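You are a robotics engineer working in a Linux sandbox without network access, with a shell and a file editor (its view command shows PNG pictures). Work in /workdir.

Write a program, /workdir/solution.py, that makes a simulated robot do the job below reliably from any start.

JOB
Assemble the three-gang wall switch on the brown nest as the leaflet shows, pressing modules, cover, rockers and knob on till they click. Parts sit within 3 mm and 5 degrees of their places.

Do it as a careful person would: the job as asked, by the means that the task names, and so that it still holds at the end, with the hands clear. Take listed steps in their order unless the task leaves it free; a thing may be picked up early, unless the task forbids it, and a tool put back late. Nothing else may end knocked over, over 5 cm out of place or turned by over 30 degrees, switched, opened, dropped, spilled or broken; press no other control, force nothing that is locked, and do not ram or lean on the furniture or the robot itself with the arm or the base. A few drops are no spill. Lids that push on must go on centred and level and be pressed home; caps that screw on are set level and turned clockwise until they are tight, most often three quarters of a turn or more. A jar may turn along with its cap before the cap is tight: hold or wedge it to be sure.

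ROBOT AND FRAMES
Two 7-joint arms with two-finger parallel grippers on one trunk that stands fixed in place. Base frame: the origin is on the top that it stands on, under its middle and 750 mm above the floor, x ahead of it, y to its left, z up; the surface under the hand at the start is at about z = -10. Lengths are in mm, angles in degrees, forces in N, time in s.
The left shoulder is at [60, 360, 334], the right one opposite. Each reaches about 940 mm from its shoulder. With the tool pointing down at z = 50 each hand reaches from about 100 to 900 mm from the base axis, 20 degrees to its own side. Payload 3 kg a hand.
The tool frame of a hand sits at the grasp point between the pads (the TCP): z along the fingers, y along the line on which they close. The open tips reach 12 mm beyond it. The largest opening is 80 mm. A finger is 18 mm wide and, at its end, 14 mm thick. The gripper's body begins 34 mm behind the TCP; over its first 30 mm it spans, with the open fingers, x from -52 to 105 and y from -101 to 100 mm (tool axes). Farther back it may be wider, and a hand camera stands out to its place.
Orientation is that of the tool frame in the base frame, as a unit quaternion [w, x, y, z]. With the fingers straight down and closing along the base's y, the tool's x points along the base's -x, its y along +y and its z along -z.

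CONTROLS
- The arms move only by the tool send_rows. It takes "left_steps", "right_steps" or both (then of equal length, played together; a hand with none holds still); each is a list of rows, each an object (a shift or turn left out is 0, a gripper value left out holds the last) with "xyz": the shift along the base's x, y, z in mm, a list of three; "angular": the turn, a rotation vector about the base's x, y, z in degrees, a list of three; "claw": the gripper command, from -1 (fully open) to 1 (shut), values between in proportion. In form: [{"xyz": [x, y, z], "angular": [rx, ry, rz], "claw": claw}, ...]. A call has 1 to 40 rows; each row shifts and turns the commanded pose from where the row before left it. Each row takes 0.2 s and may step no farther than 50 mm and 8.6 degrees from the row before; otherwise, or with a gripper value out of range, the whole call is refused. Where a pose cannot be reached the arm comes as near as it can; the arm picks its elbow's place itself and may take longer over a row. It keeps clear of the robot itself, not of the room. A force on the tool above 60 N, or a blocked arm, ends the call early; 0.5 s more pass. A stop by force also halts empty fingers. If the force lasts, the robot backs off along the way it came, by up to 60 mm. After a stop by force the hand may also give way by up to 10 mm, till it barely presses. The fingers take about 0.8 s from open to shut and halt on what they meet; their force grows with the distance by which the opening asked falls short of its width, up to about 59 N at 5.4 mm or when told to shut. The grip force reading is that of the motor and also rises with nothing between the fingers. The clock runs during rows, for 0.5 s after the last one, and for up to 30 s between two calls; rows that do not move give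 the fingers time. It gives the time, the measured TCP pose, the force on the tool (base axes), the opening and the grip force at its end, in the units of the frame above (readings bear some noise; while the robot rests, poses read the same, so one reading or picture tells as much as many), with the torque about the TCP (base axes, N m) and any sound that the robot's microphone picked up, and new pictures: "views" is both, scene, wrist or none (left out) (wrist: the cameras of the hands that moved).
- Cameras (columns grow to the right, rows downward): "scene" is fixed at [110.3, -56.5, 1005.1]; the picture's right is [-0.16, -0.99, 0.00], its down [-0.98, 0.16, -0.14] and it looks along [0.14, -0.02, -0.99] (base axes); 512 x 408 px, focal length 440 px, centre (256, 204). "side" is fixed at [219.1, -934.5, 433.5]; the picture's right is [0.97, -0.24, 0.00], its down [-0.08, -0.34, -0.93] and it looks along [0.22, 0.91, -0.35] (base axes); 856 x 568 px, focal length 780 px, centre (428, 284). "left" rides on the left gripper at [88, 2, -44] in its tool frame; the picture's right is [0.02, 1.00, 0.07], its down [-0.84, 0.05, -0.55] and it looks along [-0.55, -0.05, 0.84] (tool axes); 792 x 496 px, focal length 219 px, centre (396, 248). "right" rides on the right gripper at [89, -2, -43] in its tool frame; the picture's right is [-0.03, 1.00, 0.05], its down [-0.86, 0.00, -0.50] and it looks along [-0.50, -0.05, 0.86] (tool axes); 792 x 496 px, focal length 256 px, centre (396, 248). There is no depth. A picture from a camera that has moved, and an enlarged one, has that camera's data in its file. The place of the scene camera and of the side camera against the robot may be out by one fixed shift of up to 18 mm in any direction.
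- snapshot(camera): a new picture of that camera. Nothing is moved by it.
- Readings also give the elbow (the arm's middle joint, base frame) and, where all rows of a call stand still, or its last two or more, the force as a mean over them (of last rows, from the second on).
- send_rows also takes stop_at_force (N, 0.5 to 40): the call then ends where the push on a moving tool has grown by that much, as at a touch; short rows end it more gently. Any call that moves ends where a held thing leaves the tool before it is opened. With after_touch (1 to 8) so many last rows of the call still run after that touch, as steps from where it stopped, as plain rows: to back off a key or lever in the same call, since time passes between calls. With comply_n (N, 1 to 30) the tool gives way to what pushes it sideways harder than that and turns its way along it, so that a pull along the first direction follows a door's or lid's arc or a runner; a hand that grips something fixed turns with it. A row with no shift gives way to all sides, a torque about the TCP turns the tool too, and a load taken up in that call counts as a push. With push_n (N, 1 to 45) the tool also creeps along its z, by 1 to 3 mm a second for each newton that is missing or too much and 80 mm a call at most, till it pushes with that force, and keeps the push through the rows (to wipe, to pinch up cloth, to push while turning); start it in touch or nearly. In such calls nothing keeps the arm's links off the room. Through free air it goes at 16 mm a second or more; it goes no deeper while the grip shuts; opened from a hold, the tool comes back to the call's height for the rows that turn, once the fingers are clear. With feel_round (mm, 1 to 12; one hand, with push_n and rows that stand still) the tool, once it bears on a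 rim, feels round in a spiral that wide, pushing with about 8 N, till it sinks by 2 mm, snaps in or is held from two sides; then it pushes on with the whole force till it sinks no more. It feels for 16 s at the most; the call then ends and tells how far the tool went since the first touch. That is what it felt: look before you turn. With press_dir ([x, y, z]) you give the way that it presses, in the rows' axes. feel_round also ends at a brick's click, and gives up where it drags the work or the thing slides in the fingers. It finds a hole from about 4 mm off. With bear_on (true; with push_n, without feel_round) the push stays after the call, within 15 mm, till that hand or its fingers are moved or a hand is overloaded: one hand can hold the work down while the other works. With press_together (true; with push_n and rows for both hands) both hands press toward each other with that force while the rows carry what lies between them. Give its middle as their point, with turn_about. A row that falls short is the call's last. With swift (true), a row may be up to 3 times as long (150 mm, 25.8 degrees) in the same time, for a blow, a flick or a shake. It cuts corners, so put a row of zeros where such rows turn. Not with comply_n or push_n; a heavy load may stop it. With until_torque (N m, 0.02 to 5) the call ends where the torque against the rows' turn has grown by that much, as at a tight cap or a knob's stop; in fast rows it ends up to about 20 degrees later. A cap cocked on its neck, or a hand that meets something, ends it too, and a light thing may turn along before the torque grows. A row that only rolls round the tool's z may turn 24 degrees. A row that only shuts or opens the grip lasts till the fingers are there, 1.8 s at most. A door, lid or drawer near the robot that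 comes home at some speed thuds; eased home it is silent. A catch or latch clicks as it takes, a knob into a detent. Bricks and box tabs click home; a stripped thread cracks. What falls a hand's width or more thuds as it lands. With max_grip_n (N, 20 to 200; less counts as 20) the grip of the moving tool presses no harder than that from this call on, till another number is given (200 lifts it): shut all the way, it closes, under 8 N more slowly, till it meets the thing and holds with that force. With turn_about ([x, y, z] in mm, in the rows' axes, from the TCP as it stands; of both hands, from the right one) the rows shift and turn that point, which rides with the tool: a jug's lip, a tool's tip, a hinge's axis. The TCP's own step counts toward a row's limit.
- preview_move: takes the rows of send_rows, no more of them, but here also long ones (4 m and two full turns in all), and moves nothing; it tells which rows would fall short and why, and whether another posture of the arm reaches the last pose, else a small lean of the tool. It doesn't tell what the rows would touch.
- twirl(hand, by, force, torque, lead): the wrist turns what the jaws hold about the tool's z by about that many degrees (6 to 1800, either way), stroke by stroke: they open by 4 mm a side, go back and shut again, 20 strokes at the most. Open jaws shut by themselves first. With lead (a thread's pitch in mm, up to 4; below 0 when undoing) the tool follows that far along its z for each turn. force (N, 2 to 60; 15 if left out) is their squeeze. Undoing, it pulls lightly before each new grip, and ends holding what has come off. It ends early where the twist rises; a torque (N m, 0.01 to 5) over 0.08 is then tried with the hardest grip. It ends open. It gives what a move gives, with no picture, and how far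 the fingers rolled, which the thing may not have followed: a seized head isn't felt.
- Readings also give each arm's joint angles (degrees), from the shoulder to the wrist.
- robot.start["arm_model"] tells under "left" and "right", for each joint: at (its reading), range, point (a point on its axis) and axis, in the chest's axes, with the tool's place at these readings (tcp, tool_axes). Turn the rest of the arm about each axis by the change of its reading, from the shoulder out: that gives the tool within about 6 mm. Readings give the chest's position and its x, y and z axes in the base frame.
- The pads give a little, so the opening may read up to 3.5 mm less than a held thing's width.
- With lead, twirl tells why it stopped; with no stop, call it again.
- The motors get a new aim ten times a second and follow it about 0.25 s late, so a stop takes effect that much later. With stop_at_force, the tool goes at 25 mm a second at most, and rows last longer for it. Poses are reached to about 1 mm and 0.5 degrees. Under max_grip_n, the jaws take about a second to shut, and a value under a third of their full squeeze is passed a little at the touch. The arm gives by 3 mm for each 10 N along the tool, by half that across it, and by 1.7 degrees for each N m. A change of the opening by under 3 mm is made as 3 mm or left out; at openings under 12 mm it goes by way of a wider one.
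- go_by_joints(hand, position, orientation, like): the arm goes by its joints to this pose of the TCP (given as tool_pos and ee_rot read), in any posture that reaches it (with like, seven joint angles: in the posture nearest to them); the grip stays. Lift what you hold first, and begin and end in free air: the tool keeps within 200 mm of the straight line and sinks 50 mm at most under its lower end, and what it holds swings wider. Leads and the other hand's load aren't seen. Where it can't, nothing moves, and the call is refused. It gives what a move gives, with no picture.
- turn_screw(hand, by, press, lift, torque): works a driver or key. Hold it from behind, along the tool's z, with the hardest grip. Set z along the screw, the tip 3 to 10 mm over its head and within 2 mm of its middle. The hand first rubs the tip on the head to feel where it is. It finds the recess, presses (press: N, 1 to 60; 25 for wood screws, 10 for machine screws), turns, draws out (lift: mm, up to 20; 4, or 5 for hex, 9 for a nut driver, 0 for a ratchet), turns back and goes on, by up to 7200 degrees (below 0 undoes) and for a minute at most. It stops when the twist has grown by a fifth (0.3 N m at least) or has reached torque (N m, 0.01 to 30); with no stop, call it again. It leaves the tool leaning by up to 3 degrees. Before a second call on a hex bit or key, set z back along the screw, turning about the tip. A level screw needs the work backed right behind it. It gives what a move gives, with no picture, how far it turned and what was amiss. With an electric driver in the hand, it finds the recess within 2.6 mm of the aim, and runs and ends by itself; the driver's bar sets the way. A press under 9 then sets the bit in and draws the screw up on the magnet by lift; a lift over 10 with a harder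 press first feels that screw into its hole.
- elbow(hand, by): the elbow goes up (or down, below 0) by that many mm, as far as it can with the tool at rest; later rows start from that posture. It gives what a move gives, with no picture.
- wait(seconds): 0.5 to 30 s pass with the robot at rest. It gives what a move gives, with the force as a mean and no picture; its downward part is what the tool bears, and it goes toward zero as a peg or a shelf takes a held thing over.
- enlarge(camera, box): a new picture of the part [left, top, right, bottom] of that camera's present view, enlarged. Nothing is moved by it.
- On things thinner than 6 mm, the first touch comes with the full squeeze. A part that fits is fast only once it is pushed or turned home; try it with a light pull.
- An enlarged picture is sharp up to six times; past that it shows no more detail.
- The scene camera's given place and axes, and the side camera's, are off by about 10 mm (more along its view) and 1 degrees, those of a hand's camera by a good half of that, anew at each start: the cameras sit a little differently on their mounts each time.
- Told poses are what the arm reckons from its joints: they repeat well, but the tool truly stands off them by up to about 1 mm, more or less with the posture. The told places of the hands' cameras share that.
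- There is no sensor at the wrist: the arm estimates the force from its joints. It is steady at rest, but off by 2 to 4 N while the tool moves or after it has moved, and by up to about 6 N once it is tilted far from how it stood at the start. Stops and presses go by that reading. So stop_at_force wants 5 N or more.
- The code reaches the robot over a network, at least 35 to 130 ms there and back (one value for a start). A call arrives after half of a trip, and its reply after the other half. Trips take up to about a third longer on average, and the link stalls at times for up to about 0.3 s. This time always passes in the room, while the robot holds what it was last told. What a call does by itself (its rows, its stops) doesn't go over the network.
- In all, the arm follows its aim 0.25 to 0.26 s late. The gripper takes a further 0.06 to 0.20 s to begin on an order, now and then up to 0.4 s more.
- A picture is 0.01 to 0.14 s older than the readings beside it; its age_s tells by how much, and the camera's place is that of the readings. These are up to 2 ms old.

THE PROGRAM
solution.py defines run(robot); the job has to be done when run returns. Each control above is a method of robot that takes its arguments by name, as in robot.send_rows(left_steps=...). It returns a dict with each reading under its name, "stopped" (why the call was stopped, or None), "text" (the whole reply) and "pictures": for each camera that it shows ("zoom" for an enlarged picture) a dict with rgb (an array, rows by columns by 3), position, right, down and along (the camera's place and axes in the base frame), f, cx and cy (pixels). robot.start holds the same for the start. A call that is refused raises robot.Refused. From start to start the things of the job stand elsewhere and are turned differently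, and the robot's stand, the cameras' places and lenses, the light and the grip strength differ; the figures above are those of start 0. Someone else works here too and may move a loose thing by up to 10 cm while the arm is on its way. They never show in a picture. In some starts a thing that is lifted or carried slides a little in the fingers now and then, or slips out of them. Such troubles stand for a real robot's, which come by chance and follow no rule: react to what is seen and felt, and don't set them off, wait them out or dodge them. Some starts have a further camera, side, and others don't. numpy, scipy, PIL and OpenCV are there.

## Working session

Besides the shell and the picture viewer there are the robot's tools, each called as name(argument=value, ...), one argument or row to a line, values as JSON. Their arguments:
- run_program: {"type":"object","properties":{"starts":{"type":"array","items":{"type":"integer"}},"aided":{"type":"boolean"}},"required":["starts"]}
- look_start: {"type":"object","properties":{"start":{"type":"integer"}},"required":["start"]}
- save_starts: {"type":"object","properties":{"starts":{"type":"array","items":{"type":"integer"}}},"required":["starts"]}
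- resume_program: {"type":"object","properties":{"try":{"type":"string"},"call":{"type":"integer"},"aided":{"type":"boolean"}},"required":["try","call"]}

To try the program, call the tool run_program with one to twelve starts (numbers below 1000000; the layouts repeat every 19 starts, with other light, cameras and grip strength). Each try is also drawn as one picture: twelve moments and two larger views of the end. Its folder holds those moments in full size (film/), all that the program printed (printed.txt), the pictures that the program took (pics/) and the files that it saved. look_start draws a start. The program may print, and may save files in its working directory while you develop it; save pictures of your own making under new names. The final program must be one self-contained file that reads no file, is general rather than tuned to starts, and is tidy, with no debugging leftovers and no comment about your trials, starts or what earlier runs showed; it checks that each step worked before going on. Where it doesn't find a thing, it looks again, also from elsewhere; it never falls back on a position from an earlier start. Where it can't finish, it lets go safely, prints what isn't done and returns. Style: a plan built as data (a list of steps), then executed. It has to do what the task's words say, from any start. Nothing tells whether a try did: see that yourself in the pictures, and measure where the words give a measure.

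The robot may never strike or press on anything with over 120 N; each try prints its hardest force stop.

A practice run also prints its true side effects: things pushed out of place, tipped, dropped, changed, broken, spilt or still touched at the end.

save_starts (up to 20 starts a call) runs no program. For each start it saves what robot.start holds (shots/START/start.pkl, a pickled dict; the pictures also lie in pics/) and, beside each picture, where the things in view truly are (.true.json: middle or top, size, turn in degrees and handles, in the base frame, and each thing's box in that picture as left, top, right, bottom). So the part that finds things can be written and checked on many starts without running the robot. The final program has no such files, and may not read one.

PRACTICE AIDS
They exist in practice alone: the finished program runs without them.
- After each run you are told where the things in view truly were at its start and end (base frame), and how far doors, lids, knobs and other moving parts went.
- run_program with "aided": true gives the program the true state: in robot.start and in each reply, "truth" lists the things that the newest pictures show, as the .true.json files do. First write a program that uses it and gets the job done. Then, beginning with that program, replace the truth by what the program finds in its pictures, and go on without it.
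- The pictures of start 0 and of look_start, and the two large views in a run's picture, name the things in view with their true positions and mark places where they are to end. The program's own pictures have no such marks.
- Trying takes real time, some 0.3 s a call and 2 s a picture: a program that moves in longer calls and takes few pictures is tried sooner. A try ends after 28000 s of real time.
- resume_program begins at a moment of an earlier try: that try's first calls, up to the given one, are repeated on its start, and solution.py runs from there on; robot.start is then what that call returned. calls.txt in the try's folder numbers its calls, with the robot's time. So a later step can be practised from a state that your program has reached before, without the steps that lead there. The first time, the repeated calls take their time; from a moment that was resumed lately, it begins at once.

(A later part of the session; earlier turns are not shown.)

```bash
cd /workdir && cat src/b_shapes.py
```

```text
# ----------------------------------------------------------------------------------------------
# What the things look like, at their nominal size
# Seen from the nest's label, x points to the right, y away and z up.
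# ----------------------------------------------------------------------------------------------

BAR_TOP, GRID_TOP, SLOT_PITCH, STAND_TOP = 33.4, 38.2, 22.9, 12.0
LEAFLET_FACE = shift(z=5) @ turn(x=60)


def finger_shape():
    """The finger on the tool's +y side, at an opening of zero."""
    def layer(half_width, inner, outer):
        corner = [(half_width - 4.12 * (1 - np.cos(a)), 11.94 - 4.12 * (1 - np.sin(a)))
                  for a in np.linspace(0, np.pi / 2, 5)]
        return [[side * x, y, z] for x, z in corner + [(half_width, -5.53)]
                for side in (-1, 1) for y in (inner, outer)]
    shank = [[side * x, y, z] for side in (-1, 1) for x, y, z in
             ((9.03, 7.99, -6), (9.03, 15.6, -6), (10.37, 18.24, -24), (10.37, 26.11, -24))]
    vee = ((-2.28, -0.03), (2.28, -0.03), (0, 1.51))
    grooves = [Convex([[u, y, z] for u, y in vee for z in (-5.53, 11.94)]),
               Convex([[x, y, 3.3 + u] for u, y in vee for x in (-8.71, 8.71)])]
    return Shape([Convex(layer(8.71, -0.03, 9.46), "black"), Convex(layer(8.77, 9.46, 14.36), "white"),
                  Convex(shank, "white")], grooves, 1.0)


def nest_shape():
    solids = [Convex(block(139.2, 99.6, 1, 7) + block(137.2, 97.6, 0, 8), "steel"),
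              Convex(block(44.4, 1, 13.9, 26.2, at=(0, -37.25)), "white")]
    solids += [Convex(block(74.9, 13.55, 8, BAR_TOP, at=(0, y)), "brown") for y in (-30.87, 30.87)]
    return Shape(solids, spacing=2.5)


def stand_shape():
    rails = [Convex(block(8, 60, 3, STAND_TOP, at=(x, 0)), "brown") for x in (-37, 37)]
    return Shape([Convex(block(111, 60, 0, 3), "steel")] + rails, spacing=2.5)


def leaflet_shape():
    return Shape([Convex(block(420, 300, -3, 0, at=(0, 150)), "white")], spacing=10).moved(LEAFLET_FACE)


def grid_shape():
    slots = [Convex(block(21.55, 43.55, 0, 4.8, at=(k * SLOT_PITCH, 0))) for k in (-1, 0, 1)]
    bores = [Convex(rod(5.9, 0, 4.8, (0, y), 12)) for y in (-30.87, 30.87)]
    return Shape([Convex(block(79.7, 79.7, 0, 4.8, 3.1), "grey")], slots + bores, 2.5)


def module_solids(colour):
    return [Convex(outline(17.6, 38.45, -18.2) + block(21.2, 42.8, -13.2, 0), colour),
            Convex(block(21.9, 47.7, 0, 1.7), colour)]


def switch_shape(colour, mark):
    head = Convex(block(18.9, 39.95, 1.7, 7.35) + outline(17, 37.8, 8.75), colour)
    marks = [Convex(block(8, 8, 8.2, 8.8, at=(0, y)), mark) for y in (-10, 10)]
    return Shape(module_solids(colour) + [head] + marks)


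def dimmer_shape():
    return Shape(module_solids("blue") + [Convex(block(21.7, 47.45, 1.7, 9.7), "white"),
                                          Convex(rod(6.05, 9.7, 17.8) + circle(3.5, 19.75), "steel")])


def rocker_shape(colour):
    halves = [Convex([[x, side * y, z] for x in (-11.25, 11.25)
                      for y, z in ((-4, 0.3), (-4, 6.8), (0, 0), (23.9, 0), (23.9, 8.85))], colour)
              for side in (-1, 1)]
    return Shape(halves + [Convex(block(9.7, 2.5, 6.8, 7.35), "amber")], [Convex(block(19.5, 40.6, 0, 5))])


def knob_shape():
    body = Convex(rod(21.05, 0, 12.8, steps=32) + circle(19.1, 14, steps=32), "white")
    return Shape([body, Convex(rod(15.05, 13, 14.05, steps=32), "tan")], [Convex(rod(6.4, 0, 9))])


def cover_shape():
    body = Convex(block(86, 86, 0, 9.35, 4.3) + outline(82.7, 82.7, 11, 4), "tan")
    return Shape([body], [Convex(block(69.15, 48.85, 3.9, 11)), Convex(block(80.6, 80.6, 0, 3.9, 3))], 2.5)


def box(*spans):
    return Convex(lattice(*spans).reshape(-1, 3))


def skin(spans, spacing=16):
    """Points all over the faces of a box."""
    points = lattice(*(np.linspace(low, high, int((high - low) / spacing) + 2) for low, high in spans))
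    outer = np.ones(points.shape[:3], bool)
    outer[1:-1, 1:-1, 1:-1] = False
    return points[outer]


FINGER = finger_shape()
KNUCKLE = Shape([box((-11, 11), (2, 27), (-37, -24))])
PALM_BOXES = (((-20, 20), (-101, 101), (-45, -34)), ((-30, 30), (-102, 102), (-100, -45)),
              ((-52, -26), (-13, 13), (-92, -48)))
PALM = Shape([box(*spans) for spans in PALM_BOXES])
CAMERA_BOXES = (((72, 104), (-20, 20), (-58, -43)), ((72, 116), (-20, 20), (-87, -56)),
                ((35, 66), (-7, 7), (-110, -79)))
HAND_POINTS = np.vstack([*map(skin, PALM_BOXES + CAMERA_BOXES), *(circle(96, z) for z in range(-260, -99, 32))])
EASEL = Shape([Convex(outline(424, 196, 0, at=(0, 96)) + outline(424, 8, 5, at=(0, 3))
                      + outline(424, 10, 266, at=(0, 154)))])
ARM_BASE = Shape([box((-160, 84), (-85, 85), (-25, 0)), Convex(rod(130, 0, 400)),
                  Convex(circle(146, 0) + outline(60, 185, 0, at=(-125, 0)) + circle(130, 140)
                         + outline(60, 120, 100, at=(-125, 0)))])
POST = Shape([Convex(rod(104, -25, 12)), Convex(rod(56, 0, 500))])


@dataclass(frozen=True)
class Pinch:
    """Two faces by which a part can be held. The fingertips should reach `bite` below its point."""
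    point: tuple
    axis: tuple
    width: float
    bite: float
    cost: float = 0.0


@dataclass(frozen=True)
class Push:
    """A way to press on a seated part: the fingers' yaw from the part's y, opening and sideways offset."""
    yaw: float
    opening: float
    offset: float = 0.0


@dataclass(eq=False)
class Thing:
    name: str
    shape: Shape
    badge: tuple = ()       # the colours by which it is spotted
    rests: tuple = ((0, 0),)    # the turns about its x and y with which it can lie
    pinches: tuple = ()
    pushes: tuple = ()
    drop: float = 0.0       # how far over its seat it may be let go
    folds: int = 2          # its symmetry about z
    pose: np.ndarray = None     # None while it is not known where it lies
    last_place: np.ndarray = None
    seated: bool = False

    @property
    def middle(self):
        return apply(self.pose, self.shape.middle)

    def alike(self, pose):
        return [pose @ turn(z=360 * k / self.folds) for k in range(self.folds)]

    def nearest_alike(self, pose, other):
        """Of the poses that look the same as the given one, the nearest to another."""
        spin = heading(inv(pose)[:3, :3] @ other[:3, 0])
        return pose @ turn(z=spin if self.folds > 2 else round(spin / 180) * 180)


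def make_things():
    x, y, z = np.eye(3)
    faces = ((0, 0), (0, 87), (0, 180), (87, 0))

    def module(name, shape, badge, top, width, rests, pushes):
        pinches = (Pinch((0, 0, 4), y, 47.7, 11), Pinch((0, 0, 6), x, width, 3.5, 1),
                   *(Pinch((0, side * 13, (top - 18.2) / 2), z, top + 18.2, 9, 2) for side in (-1, 1)))
        return Thing(name, shape, badge, rests, pinches, pushes, drop=11.5)

    def rocker(colour):
        pinches = (Pinch((0, 0, 4.4), y, 47.8, 3.4), Pinch((0, 0, 4.4), x, 22.5, 3.4, 1))
        return Thing(f"{colour} rocker", rocker_shape(colour), (colour,), faces, pinches,
                     (Push(0, 14), Push(90, 0)), drop=6)

    on_switch = (Push(0, 10), Push(90, 0), Push(90, 0, 4.5))
    grid_pinches = (Pinch((0, 0, 2.4), x, 24.25, 8),
                    *(Pinch((0, side * 30.8, 2.4), y, 18.1, 8, 3) for side in (-1, 1)))
    cover_pinches = (*(Pinch((0, side * 33.7, 7), y, 18.6, 3.5) for side in (-1, 1)),
                     *(Pinch((side * 38.8, 0, 7), x, 8.4, 3.5, 0.5) for side in (-1, 1)))
    knob_pinches = tuple(Pinch((0, 0, 7), turn(z=yaw)[:3, 1], 21.05, 5.5) for yaw in range(0, 180, 30))
    things = (
        Thing("nest", nest_shape(), ("steel", "brown"), folds=1),
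        Thing("cover frame", cover_shape(), ("tan",), faces[::2], cover_pinches,
              (Push(0, 54), Push(90, 72)), drop=11),
        Thing("grid frame", grid_shape(), ("grey", "steel"), faces[:1], grid_pinches, (Push(0, 52, 14),), drop=0.5),
        module("dimmer module", dimmer_shape(), ("blue", "white"), 9.7, 21.7, faces + ((0, 135),),
               (Push(0, 12), Push(90, 10))),
        module("heater module", switch_shape("orange", "amber"), ("orange",), 8.75, 18.9, faces, on_switch),
        module("light module", switch_shape("black", "amber"), ("black", "grey"), 8.75, 18.9, faces, on_switch),
        rocker("red"),
        Thing("knob", knob_shape(), ("tan", "white"), faces[:3], knob_pinches,
              (Push(0, 0), Push(90, 0)), drop=3, folds=12),
        rocker("white"),
    )
    return {thing.name: thing for thing in things}
```

```bash
cd /workdir && cat src/g_bench.py src/h_plan.py
```

```text
# ----------------------------------------------------------------------------------------------
# What is known of the bench
# ----------------------------------------------------------------------------------------------

CELL, COARSE = 2, 4
MAP_CORNER = np.array([-240, -1040])
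MAP_PLACES = MAP_CORNER + CELL * lattice(np.arange(600) + 0.5, np.arange(1040) + 0.5)
COARSE_PLACES = MAP_PLACES[COARSE // 2::COARSE, COARSE // 2::COARSE]


def map_cells(points):
    cells = ((points[..., :2] - MAP_CORNER) / CELL).astype(int)
    return tuple(cells[..., axis].clip(0, MAP_PLACES.shape[axis] - 1) for axis in (0, 1))


def raise_map(heights, shape, pose):
    window = tuple(slice(cells.min(), cells.max() + 1) for cells in map_cells(apply(pose, shape.points)))
    tops = shape.heights(pose, MAP_PLACES[window].reshape(-1, 2))
    heights[window] = np.maximum(heights[window], tops.reshape(heights[window].shape))


class Relief:
    """How high things reach over each spot of the bench."""

    def __init__(self, heights):
        self.maps = {0: heights}

    def headroom(self, points, margin):
        """How far the lowest of each set of points stays over all that stands within a margin of it."""
        if margin not in self.maps:
            self.maps[margin] = cv2.dilate(self.maps[0], disc(margin / CELL))
        return (points[..., 2] - self.maps[margin][map_cells(points)]).min(-1)


class Bench:
    def __init__(self, hands):
        self.things = make_things()
        self.nest = self.things["nest"]
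        self.stand, self.leaflet = Thing("stand", stand_shape()), Thing("leaflet", leaflet_shape())
        self.table, self.size = -10.0, 0.98
        self.robot_parts = [(POST, np.eye(4))] + [(ARM_BASE, shift(*hand.shoulder[:2])) for hand in hands]
        self.bare = np.zeros(COARSE_PLACES.shape[:2], bool)
        self.ground = np.full(MAP_PLACES.shape[:2], 280, np.float32)

    def fixtures(self):
        return self.robot_parts + ([] if self.leaflet.pose is None else [(EASEL, self.leaflet.pose)])

    def small_things(self, but=None):
        return [(thing.shape, thing.pose) for thing in (*self.things.values(), self.stand)
                if thing.pose is not None and thing is not but]

    def note_bare_mat(self, view):
        pixels = view.project(np.insert(COARSE_PLACES, 2, self.table, -1))
        bare = (likeness(view, pixels)["mat"] > 0.6) & unexplained(view, pixels)
        self.bare |= ndimage.binary_opening(bare, np.ones((3, 3)))

    def map_ground(self):
        """Maps what stays put. Whatever hides the mat and is not known counts as a stack of boxes."""
        ground = np.full(MAP_PLACES.shape[:2], self.table, np.float32)
        for shape, pose in self.fixtures():
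            raise_map(ground, shape, pose)
        self.ground = ground
        known = self.relief().maps[0][::COARSE, ::COARSE] > self.table + 1
        clutter = ndimage.binary_opening(~self.bare & ~ndimage.binary_dilation(known, disc(3)), disc(2))
        clutter = ndimage.binary_dilation(clutter, disc(2)) & ~self.bare & ~known
        ground[clutter.repeat(COARSE, 0).repeat(COARSE, 1)] = self.table + 135

    def relief(self, but=None):
        heights = self.ground.copy()
        for shape, pose in self.small_things(but):
            raise_map(heights, shape, pose)
        return Relief(heights)

    def free_spots(self, part, count):
        """Some places on the bare mat, between the part and the nest, where it can be set down."""
        rise = self.relief(part).maps[0][::COARSE, ::COARSE] - self.table
        room, wide_room = (ndimage.distance_transform_edt(rise < limit) * CELL * COARSE for limit in (1, 60))
        cost = (0.2 * norm(COARSE_PLACES - part.last_place[:2]) + 0.3 * norm(COARSE_PLACES - self.nest.middle[:2])
                + 0.2 * norm(COARSE_PLACES - [360, 0]) + 2 * np.maximum(160 - wide_room, 0))
        cost[room < part.shape.radius + 32] = np.inf
        spots = []
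        while len(spots) < count and np.isfinite(cost.min()):
            spots.append(COARSE_PLACES[np.unravel_index(cost.argmin(), cost.shape)])
            cost[norm(COARSE_PLACES - spots[-1]) < 130] = np.inf
        return spots


# ----------------------------------------------------------------------------------------------
# Ways through free air
# ----------------------------------------------------------------------------------------------


def strain(hand, tools, relief):
    """How awkward each tool pose is for the arm: 0 if it is easy, infinite if it cannot be taken."""
    costs, body = np.full(len(tools), np.inf), apply_each(tools, HAND_POINTS)
    free = relief.headroom(body, 6) > 4
    if free.any():
        postures, misses = hand.chain.solve(tools[free])
        arm = hand.chain.underside(postures)
        cramp = 4 * np.clip(1 - hand.chain.margin(postures) / 18, 0, 1) ** 2
        crowding = np.maximum(220 - norm(arm - hand.shoulder * [1, -1, 1]).min(1), 0) / 25
        costs[free] = np.where((misses < 0.5) & (relief.headroom(arm, 6) > 0), cramp + crowding, np.inf)
    return costs + 0.7 * (relief.headroom(body, 20) < 4)


def coordinates(tool):
    """The position, yaw, roll and tilt of a tool pose."""
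    angles = Rotation.from_matrix((tool @ turn(y=180))[:3, :3]).as_euler("ZXY", degrees=True)
    return np.concatenate([tool[:3, 3], angles])


def sweep(stops):
    """Tool poses, closely spaced, through stops that are given by their coordinates."""
    steps = [stops[0]]
    for begin, end in itertools.pairwise(np.array(stops)):
        count = int(max(norm(end[:3] - begin[:3]) / 28, norm(end[3:] - begin[3:]) / 8)) + 1
        steps += list(np.linspace(begin, end, count + 1)[1:])
    steps = np.array(steps)
    poses = np.tile(np.eye(4), (len(steps), 1, 1))
    poses[:, :3, :3] = Rotation.from_euler("ZXY", steps[:, 3:], degrees=True).as_matrix()
    poses[:, :3, 3] = steps[:, :3]
    return poses @ turn(y=180)


def lifted(poses, relief, tips, margin):
    """The same way, raised just enough to clear the relief, with upright legs at both ends."""
    room = np.minimum(relief.headroom(apply_each(poses, HAND_POINTS), margin) - 14,
                      relief.headroom(apply_each(poses, tips), margin) - 12)
    need = ndimage.maximum_filter1d(poses[:, 2, 3] - room, 3)
    need = np.maximum(need, poses[:, 2, 3])
    raised = poses.copy()
    raised[:, 2, 3] = np.minimum(np.maximum.accumulate(need), np.maximum.accumulate(need[::-1])[::-1])
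    legs = [np.linspace(a, b, int(np.ceil(abs(a[2, 3] - b[2, 3]) / 30)) + 1)[1:]
            for a, b in ((poses[0], raised[0]), (raised[-1], poses[-1]))]
    return np.concatenate([legs[0], raised, raised[-1:], legs[1]])


def routes(hand, posture, a, b, relief, tips, then=()):
    """The ways, best first, on which the hand gets from a to b and can go on to the poses in `then`.

    tips: points on the fingers and on what they hold. Yields each way with the posture at the very end.
    """
    begin, end = coordinates(a), coordinates(b)
    spin = (end[3] - begin[3] + 180) % 360 - 180
    straight, roundabout = [], []
    for yaw in (begin[3] + spin, begin[3] + spin - np.copysign(360, spin)):
        last = [*end[:3], yaw, *end[4:]]
        straight.append([begin, last])
        for between in np.linspace(begin[:3], end[:3], 3):
            easy = apply(turn(z=heading(between - hand.shoulder)), [380, 0, 0]) + [*hand.shoulder[:2], between[2]]
            for via, yaws in itertools.product((between, easy), ([(begin[3] + yaw) / 2], [begin[3], yaw])):
                roundabout.append([begin, *([*via, each, 0, 0] for each in yaws), last])
    for margin, choices in itertools.product((20, 6), (straight, roundabout)):
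        ways = [lifted(sweep(stops), relief, tips, margin) for stops in choices]
        goals = [[*way, *then] for way in ways]
        postures, worst, tightest = np.tile(posture, (len(ways), 1)), 0, 15
        for step in range(max(map(len, goals))):
            postures, misses = hand.chain.approach(postures, np.array([way[:step + 1][-1] for way in goals]), 3)
            worst = np.maximum(worst, np.maximum(misses, -relief.headroom(hand.chain.underside(postures), 0)))
            tightest = np.minimum(tightest, hand.chain.margin(postures))
        for index in np.argsort([len(way) for way in ways] - 2 * tightest):
            if worst[index] < 2:
                yield ways[index], postures[index]


class Arms:
    """Both hands, of which one works while the other is parked."""

    def __init__(self, link):
        self.left, self.right = self.hands = [Hand(link, side) for side in ("left", "right")]
        self.bench = Bench(self.hands)
        self.active = self.right

    def way_to(self, hand, pose, then=(), load=()):
        """A way for the hand that the robot confirms, or None. Parks the other hand if there may be one."""
        tips = np.vstack([finger_points(hand.opening), *load])
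        ways = routes(hand, hand.reading("joint angles"), hand.pose, pose, self.bench.relief(), tips, then)
        for way, _ in itertools.islice(ways, 4):
            self.activate(hand)
            if hand.can_follow([*way, *then]):
                return way
        return None

    def activate(self, hand):
        if hand is not self.active:
            self.park()
            self.active = hand

    def park(self):
        way = self.way_to(self.active, self.active.parking)
        if way is None:
            raise Trouble(f"the {self.active.side} hand finds no way out")
        self.active.move(*way, within=5)

    def go_to_any(self, poses, costs=0.0, above=0.0):
        """Takes the handiest hand to so far above the best of these poses and returns that pose's index."""
        relief = self.bench.relief()
        table = np.array([strain(hand, np.array(poses), relief) + costs + 1.5 * (hand is not self.active)
                          + [apart(hand.pose, pose) / 400 for pose in poses] for hand in self.hands])
        for side, index in zip(*np.unravel_index(np.argsort(table, None)[:8], table.shape)):
            hand, pose = self.hands[side], poses[index]
            way = self.way_to(hand, shift(z=above) @ pose, [pose]) if np.isfinite(table[side, index]) else None
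            if way is not None:
                hand.move(*way)
                return index
        raise Trouble("neither hand can get there")


# ----------------------------------------------------------------------------------------------
# Choosing grips and moves
# ----------------------------------------------------------------------------------------------

PLAY, LOOK_HEIGHT, AWKWARD = 3.0, 38, 6
TILTS = (-27, -24, -21, -12, 0, 12, 24, 36, 48)


@dataclass(eq=False)
class Grip:
    hold: np.ndarray    # the tool's pose in the part's frame
    width: float
    bite: float         # how far the fingertips reach below the middle of the faces
    cost: float


@dataclass(eq=False)
class Move:
    hand: Hand
    grip: Grip
    take: np.ndarray    # the tool's pose where it grips
    goal: np.ndarray    # the part's pose where it is put
    cost: float
    to_seat: bool = False


def grips(part, pose, relief):
    """The grips in which the fingers get around a part that lies at this pose."""
    found = []
    for pinch in part.pinches:
        point, axis = apply(pose, pinch.point), rigid(pose)[:3, :3] @ pinch.axis
        if abs(axis[2]) > 0.45:
            continue
        width = pinch.width * size_of(pose)
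        fingers = np.vstack([finger_points(width), finger_points(width + 2 * PLAY)])
        down = axis[2] * axis - [0, 0, 1]
        for across, tilt in itertools.product((axis, -axis), TILTS):
            lean = turn(y=tilt) @ shift(z=-PAD_MIDDLE)
            tool = frame(point, [np.cross(across, down), across, down]) @ lean
            depth = apply(lean, fingers)[:, 2].max()
            bite = min(pinch.bite, depth, depth + relief.headroom(apply(tool, fingers), 2) - 0.9)
            tool = shift(z=depth - bite) @ tool
            own = apply(inv(tool) @ pose, part.shape.edge_samples[0][::2])
            beside = np.column_stack([own[:, 0], np.abs(own[:, 1]) - width / 2 - PLAY, own[:, 2]])
            if bite > 0.8 and all(solid.distance(points).min() > 0 for shape, points in
                                  ((FINGER, beside), (KNUCKLE, beside), (PALM, own)) for solid in shape.solids):
                cost = pinch.cost + abs(tilt) / 30 + 2 * (1 - bite / min(pinch.bite, depth))
                found.append(Grip(inv(rigid(pose)) @ tool, width, bite, cost))
    return found


def release_gaps(tools, width, relief):
    """How far over these poses the fingers must stay to open freely."""
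    fingers = np.vstack([finger_points(width + 2), finger_points(width + 2 * PLAY)])
    return np.maximum(0.7 - relief.headroom(apply_each(tools, fingers), 0), 0)


def moves(hands, part, pose, goals, drop, relief):
    """The moves, best first, that take a part from a pose to one of the goals and let it fall no more than drop."""
    options = grips(part, pose, relief)
    if not options or not len(goals):
        return []
    found = []
    takes = rigid(pose) @ np.array([grip.hold for grip in options])
    for hand in hands:
        pairs = []
        for grip, take, cost in zip(options, takes, strain(hand, takes, relief)):
            tools = goals @ grip.hold
            fair = np.flatnonzero((tools[:, 2, 2] < -0.3) & (np.abs(tools[:, 2, 1]) < 0.1) & np.isfinite(cost))
            pairs += [(Move(hand, grip, take, goals[index], cost + grip.cost + gap / 5), shift(z=gap) @ tools[index])
                      for index, gap in zip(fair, release_gaps(tools[fair], grip.width, relief)) if gap <= drop]
        if pairs:
            for (move, _), cost in zip(pairs, strain(hand, np.array([tool for _, tool in pairs]), relief)):
                move.cost += cost
                found += [move] if np.isfinite(cost) else []
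    return sorted(found, key=lambda move: move.cost)


def hover_height(part, goal, size, relief):
    """How far over its goal a part clears all that stands around that."""
    return max(-relief.headroom(apply(goal @ grow(size), part.shape.edge_samples[0]), 6), 0) + 13


def load_points(part, hold, size):
    return apply(inv(hold) @ grow(size), np.vstack([part.shape.points, part.shape.edge_samples[0][::6]]))


class Planner:
    """Finds the next move for a part: straight to its seat, or else to where it can be gripped better."""

    def __init__(self, arms):
        self.arms, self.bench = arms, arms.bench
        self.tried = {part: [] for part in self.bench.things.values()}

    def handiest(self, part, options):
        def cost(move):
            put = move.goal @ move.grip.hold
            return (move.cost + 0.8 * (move.hand is not self.arms.active) + apart(move.take, put) / 300
                    + norm(turn_between(move.take, put)) * part.shape.radius / 4500)
        return sorted(options, key=cost)

    def settled(self, part, pose):
        """The pose that a part takes when it is let go on the table at this one."""
        ups = np.array([attitude[2, :3] for x, y in part.rests for attitude in part.alike(turn(x=x, y=y))])
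        up = pose[:3, :3] @ ups[np.argmax(ups @ pose[2, :3])]
        tip_over = turn(*Rotation.align_vectors([0, 0, 1], up)[0].as_rotvec(degrees=True))
        pose = pose @ grow(self.bench.size)
        return part.shape.resting(tip_over @ pose, apply(pose, part.shape.middle), self.bench.table)

    def detours(self, part, relief):
        """Moves, best first, that lay a part on the table as it has not lain before, and more upright if they can."""
        bench, attitudes, distinct = self.bench, {}, {}
        for (x, y), lean in itertools.product(part.rests, (0, -8, 8, -16, 16)):
            for rest in part.alike(turn(x=x, y=y))[::part.folds // 2]:
                if rest[2, 2] > max(rigid(part.pose)[2, 2] - 0.3, -0.5) or not lean:
                    attitudes[(*rest[2, :3].round(2), lean)] = turn(y=lean) @ rest @ grow(bench.size)
        places = [rigid(part.shape.resting(turn(z=yaw) @ attitude, spot, bench.table))
                  for spot in bench.free_spots(part, 3) for yaw in range(0, 360, 45) for attitude in attitudes.values()]
        options = moves(self.arms.hands, part, part.pose, np.array(places), 3, relief)
        for move in options:
            rest = distinct.setdefault(move.goal.tobytes(), None)
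            if rest is None:
                rest = distinct[move.goal.tobytes()] = rigid(self.settled(part, move.goal))
            move.cost += norm(turn_between(move.goal, rest)) / 8 + 8 * (1 - rest[2, 2])
            move.cost += 20 * any(apart(rest, earlier) < 35 for earlier in self.tried[part])
        best = {}
        for move in self.handiest(part, options):
            best.setdefault((move.hand, move.goal.tobytes()), move)
        return list(best.values())[:30]

    def candidates(self, part, seat, relief):
        hands, seats = self.arms.hands, np.array(part.alike(seat))
        direct = [replace(move, to_seat=True)
                  for move in self.handiest(part, moves(hands, part, part.pose, seats, part.drop, relief))]
        yield from (move for move in direct[:40] if move.cost < AWKWARD)
        detours = self.detours(part, relief)
        for move in detours:
            onward = moves(hands, part, self.settled(part, move.goal), seats, part.drop, relief)
            if onward and onward[0].cost < min([then.cost for then in direct if then.cost >= AWKWARD], default=np.inf):
                yield move
        yield from (move for move in direct[:40] if move.cost >= AWKWARD)
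        yield from detours

    def next_move(self, part, seat):
        """The move, and the way to the place over the part from which it begins."""
        others, approaches = self.bench.relief(part), {}
        self.tried[part] += part.alike(rigid(part.pose))
        for move in self.candidates(part, seat, others):
            hand, grip = move.hand, move.grip
            key = (hand.pose.round().tobytes(), move.take.tobytes())
            if key not in approaches:
                approaches[key] = self.arms.way_to(hand, shift(z=LOOK_HEIGHT) @ move.take, [move.take])
            if approaches[key] is None:
                continue
            put = move.goal @ grip.hold
            hover = shift(z=hover_height(part, move.goal, self.bench.size, others)) @ put
            tips = np.vstack([finger_points(grip.width), load_points(part, grip.hold, self.bench.size)])
            posture = hand.chain.solve(move.take[None])[0][0]
            for carry, _ in itertools.islice(routes(hand, posture, move.take, hover, others, tips, [put]), 3):
                self.arms.activate(hand)
                if hand.can_follow([*approaches[key], move.take, *carry, put]):
                    return move, approaches[key]
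        raise Trouble(f"no hand can take the {part.name} from where it lies")
```

```bash
cd /workdir && cat src/i_scout.py src/e_chain.py
```

```text
# ----------------------------------------------------------------------------------------------
# Looking for things, and reading the leaflet
# ----------------------------------------------------------------------------------------------

SURE, CERTAIN = 0.36, 0.5   # products of edge and colour match: enough to count as seen, and to look no further
LOOSE = (6, 6, 8, 13, 13, 13, 0)    # how far a fit may go for a thing that need not lie flat
OVERVIEWS = [pointing((380, y, 380), 0, 28) for y in (-460, -200, 60)]
STATIONS = [(340, -200), (340, 60), (340, -460), (340, 320), (200, -660), (520, -300), (520, 150),
            (150, -100), (150, 150), (450, -660), (300, 600)]

# Where the leaflet draws the three slots, left to right: the modules' tops and fronts in its
# third panel, and the finished switch from above.
MODULE_TOPS = np.array([(39.3, 218), (51.5, 214.5), (63.3, 210)])
MODULE_FRONTS = np.array([(34, 204.7), (45.7, 200.7), (57.3, 197.3)])
FROM_ABOVE = np.array([(136.7, 63.7), (151.3, 63.7), (166.3, 63.7)])
MODULE_LOOKS = {"light module": ((MODULE_TOPS, "black"), (MODULE_FRONTS, "black")),
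                "dimmer module": ((MODULE_TOPS, "white"), (MODULE_FRONTS, "blue")),
                "heater module": ((MODULE_TOPS, "orange"), (MODULE_FRONTS, "orange"))}
CAP_LOOKS = {"white rocker": ((FROM_ABOVE + (0, 3.5), "white"), (FROM_ABOVE - (0, 3.5), "white")),
             "red rocker": ((FROM_ABOVE + (0, 8), "red"), (FROM_ABOVE - (0, 8), "red")),
             "knob": ((FROM_ABOVE + (0, 2.5), "amber"), (FROM_ABOVE - (0, 2.5), "tan"))}


def on_leaflet(places):
    return apply(LEAFLET_FACE, np.insert(np.reshape(places, (-1, 2)).astype(float), 2, 0, 1))


def spot_leaflet(views, table):
    """The rough pose of the big white board that leans back, facing the robot."""
    inner = on_leaflet(lattice(np.linspace(-195, 195, 9), np.linspace(12, 260, 6)))
    outer = np.vstack([on_leaflet(lattice([-226, 226], np.linspace(12, 240, 6))),
                       on_leaflet(lattice(np.linspace(-195, 195, 9), [-20]))])
    points = np.vstack([inner, outer])
    weights = np.concatenate([np.full(len(inner), 1 / len(inner)), np.full(len(outer), -1 / len(outer))])
    pixels = lattice(*(np.arange(0.0, length, 4) for length in views[0].size))
    maps = [cv2.blur((likeness(view, pixels)["white"] - 0.5) * unexplained(view, pixels), (3, 3)) for view in views]
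    tries = lattice(np.arange(250, 800, 25), np.arange(-600, 601, 25), np.arange(-140, -39, 10), [1.0]).reshape(-1, 4)
    random = np.random.default_rng(0)
    for scatter in (1, 0.5, 0.25, 0):
        flat = (points[:, 0] + 1j * points[:, 1]) * tries[:, 3:] * np.exp(1j * np.radians(tries[:, 2:3]))
        world = np.stack([flat.real + tries[:, :1], flat.imag + tries[:, 1:2], table + points[:, 2] * tries[:, 3:]], -1)
        score = sum(ndimage.map_coordinates(white, np.moveaxis(view.project(world) / 4, -1, 0), order=0) @ weights
                    for white, view in zip(maps, views))
        tries = np.repeat(tries[np.argsort(-score)[:20]], 60, 0) + scatter * random.normal(0, [12, 12, 4, 0.04], (1200, 4))
    x, y, yaw, _ = tries.mean(0)
    return shift(x, y, table) @ turn(z=yaw)


def read_order(view, pose, looks):
    """Which of the named parts the leaflet shows in which slot, left to right; None if that is not clear."""
    slides = lattice(np.arange(-4, 5), np.arange(-4, 5)).reshape(-1, 1, 2)
    patch = lattice(np.linspace(-3, 3, 5), np.linspace(-1.5, 1.5, 5)).reshape(-1, 2)

    def match(place, colour):
        pixels = view.project(apply(pose, on_leaflet(place + slides + patch)))
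        return likeness(view, pixels)[colour].reshape(len(slides), -1).mean(1)

    fits = {(name, slot): sum(match(places[slot], colour) for places, colour in marks)
            for name, marks in looks.items() for slot in range(3)}
    (best, order), (second, _), *_ = sorted(((sum(fits[name, slot] for slot, name in enumerate(order)).max(), order)
                                             for order in itertools.permutations(looks)), reverse=True)
    return order if best > 2 and best > second + 0.3 else None


def better(plain, other):
    """Of two fits, the plainer one unless the other matches clearly better."""
    return other if other[0] > max(1.15 * plain[0], SURE + 0.06) else plain


class Scout:
    """Keeps what is known of the bench in step with what the hands' cameras show."""

    def __init__(self, arms):
        self.arms, self.bench = arms, arms.bench
        self.overviews, self.searches = [], 0

    def view(self, but=None, points=None, margin=0.0):
        view = self.arms.active.look(points, margin)
        view.screens += self.bench.fixtures() + self.bench.small_things(but)
        return view

    def look_from(self, place, distance, yaws=(0, -50, 50, -100, 100), tilts=(30, 45)):
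        """Takes a camera to that distance from a place, looking down on it."""
        mount = self.arms.active.mount
        poses = [pointing(place, yaw, tilt) @ shift(*-apply(mount, [0, 0, distance])) for yaw in yaws for tilt in tilts]
        self.arms.go_to_any(poses, np.linspace(0, 2, len(poses)))

    def survey(self):
        """Finds the leaflet and the bare mat from high over everything."""
        hand, bench, views = self.arms.active, self.bench, []
        for pose in OVERVIEWS:
            hand.move(pose, within=5)
            views.append(hand.look())
            bench.note_bare_mat(views[-1])
        self.overviews = views
        self.fit_leaflet(views, spot_leaflet(views, bench.table))

    def fit_leaflet(self, views, pose):
        leaflet = self.bench.leaflet
        pose = shift(z=self.bench.table - pose[2, 3]) @ rigid(pose)
        leaflet.pose, _ = max((fit_pose(views, leaflet.shape, pose @ grow(size), (18, 18, 0, 0, 0, 4, 4), 28)
                               for size in (0.93, 1.0, 1.07)), key=lambda fit: fit[1])
        self.bench.map_ground()

    def read_leaflet(self):
        """The modules and the parts that go on them, each from left to right."""
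        leaflet = self.bench.leaflet
        for across, tilt in ((0, -10), (70, -5), (-50, -15), (110, 0)):
            place = apply(leaflet.pose, [across, 0, 0]) + [0, 0, 350]
            self.arms.go_to_any([pointing(place, heading(leaflet.pose[:3, 1]) + yaw, tilt) for yaw in (0, -20, 20)],
                                np.array([0, 2, 2]))
            hand = self.arms.active
            self.fit_leaflet([*self.overviews, hand.look(apply(leaflet.pose, leaflet.shape.points), 25)], leaflet.pose)
            modules, caps = (read_order(hand.look(apply(leaflet.pose, on_leaflet(places)), 25), leaflet.pose, looks)
                             for places, looks in ((MODULE_TOPS, MODULE_LOOKS), (FROM_ABOVE, CAP_LOOKS)))
            if modules and caps and modules.index("dimmer module") == caps.index("knob"):
                return modules, caps
        raise Trouble("the leaflet could not be read")

    def judge(self, view, thing, poses, spread, reach):
        """The best fit from any of these poses, with how well its edges and colours match."""
        fits = [fit_pose([view], thing.shape, pose, spread, reach) for pose in poses]
        if spread == LOOSE:
            fits += [fit_pose([view], thing.shape, pose, spread, reach / 2) for pose, _ in fits]
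        return max(((quality * agreement(view, thing.shape, pose), pose) for pose, quality in fits),
                   key=lambda fit: fit[0], default=(0, None))

    def likely(self, view, thing, poses, slack, count):
        """A few unlike ones of these poses, slid to where they match the view's colours best."""
        matches = sorted(match_colours(view, thing.shape, poses, slack, 0.2), key=lambda match: -match[0])
        chosen = []
        for score, pose in matches:
            if len(chosen) < count and score > max(0.38, 0.8 * matches[0][0]) and all(
                    norm(turn_between(rigid(pose), rigid(other))) > 20 or abs(pose[2, 3] - other[2, 3]) > 5
                    for other in chosen):
                chosen.append(pose)
        return chosen

    def recognise(self, thing, place):
        """The likeliest pose of a thing that shows in front of a place, with how well it matches."""
        bench, shape = self.bench, thing.shape
        slack = 0.5 * shape.radius + 4
        view = self.view(thing, place[None], 1.2 * shape.radius + slack)
        ray = np.array([view.on_level(view.project(place), bench.table + rise) for rise in range(70, 7, -2)])
        perch = ray[np.argmax(bench.relief(thing).headroom(ray[:, None], 2) < 9)]
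        places = [ray[-1]] + [perch] * int(perch[2] > ray[-1, 2] + 3)
        if thing.name == "grid frame":
            places = [ray[-1], view.on_level(view.project(place), ray[-1, 2] + STAND_TOP * bench.size)]
        poses = [shape.resting(turn(z=yaw) @ turn(x=x, y=y) @ grow(bench.size), place, place[2] - 8)
                 for place in places for x, y in thing.rests
                 for yaw in range(0, 360 // thing.folds if (x + y) % 180 == 0 else 360, 12)]
        spread = (4, 4, 0, 0, 0, 10, 7) if thing is bench.nest else (4, 4, 1, 0, 0, 10, 0)
        best = self.judge(view, thing, self.likely(view, thing, poses, slack, 8), spread, 4 + shape.radius / 10)
        if best[0] < CERTAIN and thing.last_place is not None:
            attitudes = [turn(*vector) for vector in Rotation.random(1200, 0).as_rotvec(degrees=True)]
            poses = [shift(*perch) @ each @ grow(bench.size) @ shift(*-shape.middle) for each in attitudes]
            best = better(best, self.judge(view, thing, self.likely(view, thing, poses, slack, 14), LOOSE, 7))
        return best

    def search_here(self, things, centre, reach):
        """Looks for the things within reach of a place that the camera has in view."""
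        bench = self.bench
        view = self.view()
        bench.note_bare_mat(view)
        places = lattice(*(np.arange(-reach, reach, 2.0) + middle for middle in centre[:2]), [bench.table + 12])[:, :, 0]
        pixels = view.project(places)
        seen = likeness(view, pixels)
        for thing in things:
            clear = cv2.erode(unexplained(view, pixels).astype(np.float32), disc(1))
            cells = []
            for colour in thing.badge:
                found = patches(seen[colour] * clear, (1 - seen["mat"]) * clear, thing.shape.radius / 2)
                cells += [cell for cell in found[:3] if all(norm(np.subtract(cell, other)) > 4 for other in cells)]
            best = SURE
            for cell in cells:
                score, pose = self.recognise(thing, places[cell]) if best < CERTAIN else (0, None)
                if score > best:
                    best, thing.pose = score, pose
            if thing.pose is not None:
                thing.last_place = thing.middle
                view.screens.append((thing.shape, thing.pose))
                if thing.name == "grid frame" and bench.stand.pose is None:
                    bench.stand.pose = thing.pose @ shift(z=-STAND_TOP)
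                    view.screens.append((bench.stand.shape, bench.stand.pose))

    def find(self, *wanted):
        """Looks for those things whose poses are not known, first near where they were, then all over the bench."""
        self.searches += 1
        yaws = np.roll([0, -50, 50, -100, 100], self.searches)
        lookouts = [(thing.last_place, distance, each) for thing in wanted
                    if thing.pose is None and thing.last_place is not None
                    for distance, each in ((240, yaws), (330, yaws + 180), (200, yaws + 90))]
        lookouts += [(station, 450, (0, -50, 50, -100, 100)) for station in STATIONS]
        for place, distance, yaws in lookouts:
            missing = [thing for thing in wanted if thing.pose is None]
            if not missing:
                return
            with suppress(Trouble):
                self.look_from([*place[:2], self.bench.table], distance, yaws)
                self.search_here(missing, place, 0.7 * distance)

    def check(self, thing):
        """Measures a thing anew from close by; forgets its pose if it is not there."""
        view = self.view(thing, apply(thing.pose, thing.shape.points), 12)
        score, pose = better(self.judge(view, thing, [thing.pose], (7, 7, 1, 0.7, 0.7, 7, 0), 9),
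                             self.judge(view, thing, [thing.pose], LOOSE, 9))
        thing.last_place = thing.middle
        thing.pose = pose if score > SURE else None
        return thing.pose is not None

    def view_of_work(self, part, pose):
        """A close view of the nest's top and of a part that is supposed to be at this pose."""
        top = apply(self.bench.nest.pose, outline(80, 80, GRID_TOP))
        view = self.view(part, np.vstack([top, apply(pose, part.shape.points)]), 6)
        view.screens.append((part.shape, pose))
        return view

    def follow_work(self, view):
        """Moves the nest and the parts fitted so far to where this view shows them."""
        nest = self.bench.nest
        built = [thing for thing in self.bench.things.values() if thing.seated] or [nest]
        sights = [(view, thing.shape, lambda by, place=inv(nest.pose) @ thing.pose: nudge(nest.pose, by) @ place)
                  for thing in built]
        change, quality = align(sights, (3, 3, 2, 0, 0, 2, 0), 4)
        if quality < 0.35:
            raise Trouble("the work on the nest does not look as it should")
        correction = nudge(nest.pose, change) @ inv(nest.pose)
        for thing in {nest, *built}:
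            thing.pose = correction @ thing.pose


# ----------------------------------------------------------------------------------------------
# The arms' joints
# ----------------------------------------------------------------------------------------------


class Chain:
    """The kinematics of one arm. All methods work on many postures (rows of seven angles) at once."""

    def __init__(self, model, chest):
        self.at = np.array(model["at"])
        self.low, self.high = np.array(model["range"]).T
        self.points, self.axes = apply(chest, model["point"]), np.array(model["axis"]) @ chest[:3, :3].T
        self.axes /= norm(self.axes)[:, None]
        self.tool = chest @ frame(model["tcp"], model["tool_axes"])
        self.skews = np.cross(np.eye(3), self.axes[:, None])
        self.seeds = np.array([[swing, 10, 0, 140, 0, 30, roll] for swing in range(-120, 121, 20)
                               for roll in np.linspace(self.low[6] + 20, self.high[6] - 20, 9)])
        self.seed_tools = self.state(self.seeds)[0]

    def state(self, postures):
        """The tool's pose, and a point on each joint's axis with that axis."""
        angles = np.radians(postures - self.at)[..., None, None]
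        links = np.zeros((len(postures), 7, 4, 4)) + np.eye(4)
        links[..., :3, :3] += np.sin(angles) * self.skews + (1 - np.cos(angles)) * (self.skews @ self.skews)
        links[..., :3, 3] = self.points - (links[..., :3, :3] @ self.points[..., None])[..., 0]
        for joint in range(1, 7):
            links[:, joint] = links[:, joint - 1] @ links[:, joint]
        points, axes = ((links[..., :3, :3] @ each[..., None])[..., 0] for each in (self.points, self.axes))
        return links[:, 6] @ self.tool, points + links[..., :3, 3], axes

    def margin(self, postures):
        """How far the postures stay from the nearest joint limit."""
        return np.minimum(postures - self.low, self.high - postures).min(-1)

    def approach(self, postures, goals, rounds):
        """The nearby postures that put the tool at the goals, and how far they miss them."""
        for left in range(rounds, -1, -1):
            tools, points, axes = self.state(postures)
            twist = Rotation.from_matrix(goals[..., :3, :3] @ tools[:, :3, :3].transpose(0, 2, 1)).as_rotvec()
            error = np.hstack([goals[..., :3, 3] - tools[:, :3, 3], 200 * twist])
            if not left:
                return postures, norm(error)
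            rates = np.concatenate([np.cross(axes, tools[:, None, :3, 3] - points), 200 * axes], 2)
            room = np.minimum(postures - self.low, self.high - postures)
            used = rates * np.clip(room / 6, 0.02, 1)[..., None]
            push = np.linalg.solve(rates.transpose(0, 2, 1) @ used + 16 * np.eye(6), error[..., None])
            change = np.degrees(used @ push)[..., 0]
            change /= np.maximum(1, np.abs(change).max(1, keepdims=True) / 30)
            postures = np.clip(postures + change, self.low, self.high)

    def solve(self, goals):
        """Postures with the elbow up that put the tool at the goals, and how far they miss them."""
        unlike = (((goals[:, None, :3] - self.seed_tools[:, :3]) * [0, 1, 0, 0.01]) ** 2).sum((2, 3))
        return self.approach(self.seeds[unlike.argmin(1)], goals, 12)

    def underside(self, postures):
        """Points around the lower half of the elbow, the forearm and the wrist."""
        _, points, axes = self.state(postures)
        elbow, wrist = points[:, 3], points[:, 4]
        centres = [*np.linspace(elbow, wrist, 6), wrist + 60 * axes[:, 5], wrist - 60 * axes[:, 5]]
        ball = np.array(circle(120, 0, steps=8) + circle(85, -42, steps=8) + [[0, 0, -60]])
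        return (np.stack(centres, 1)[:, :, None] + ball).reshape(len(postures), -1, 3)
```

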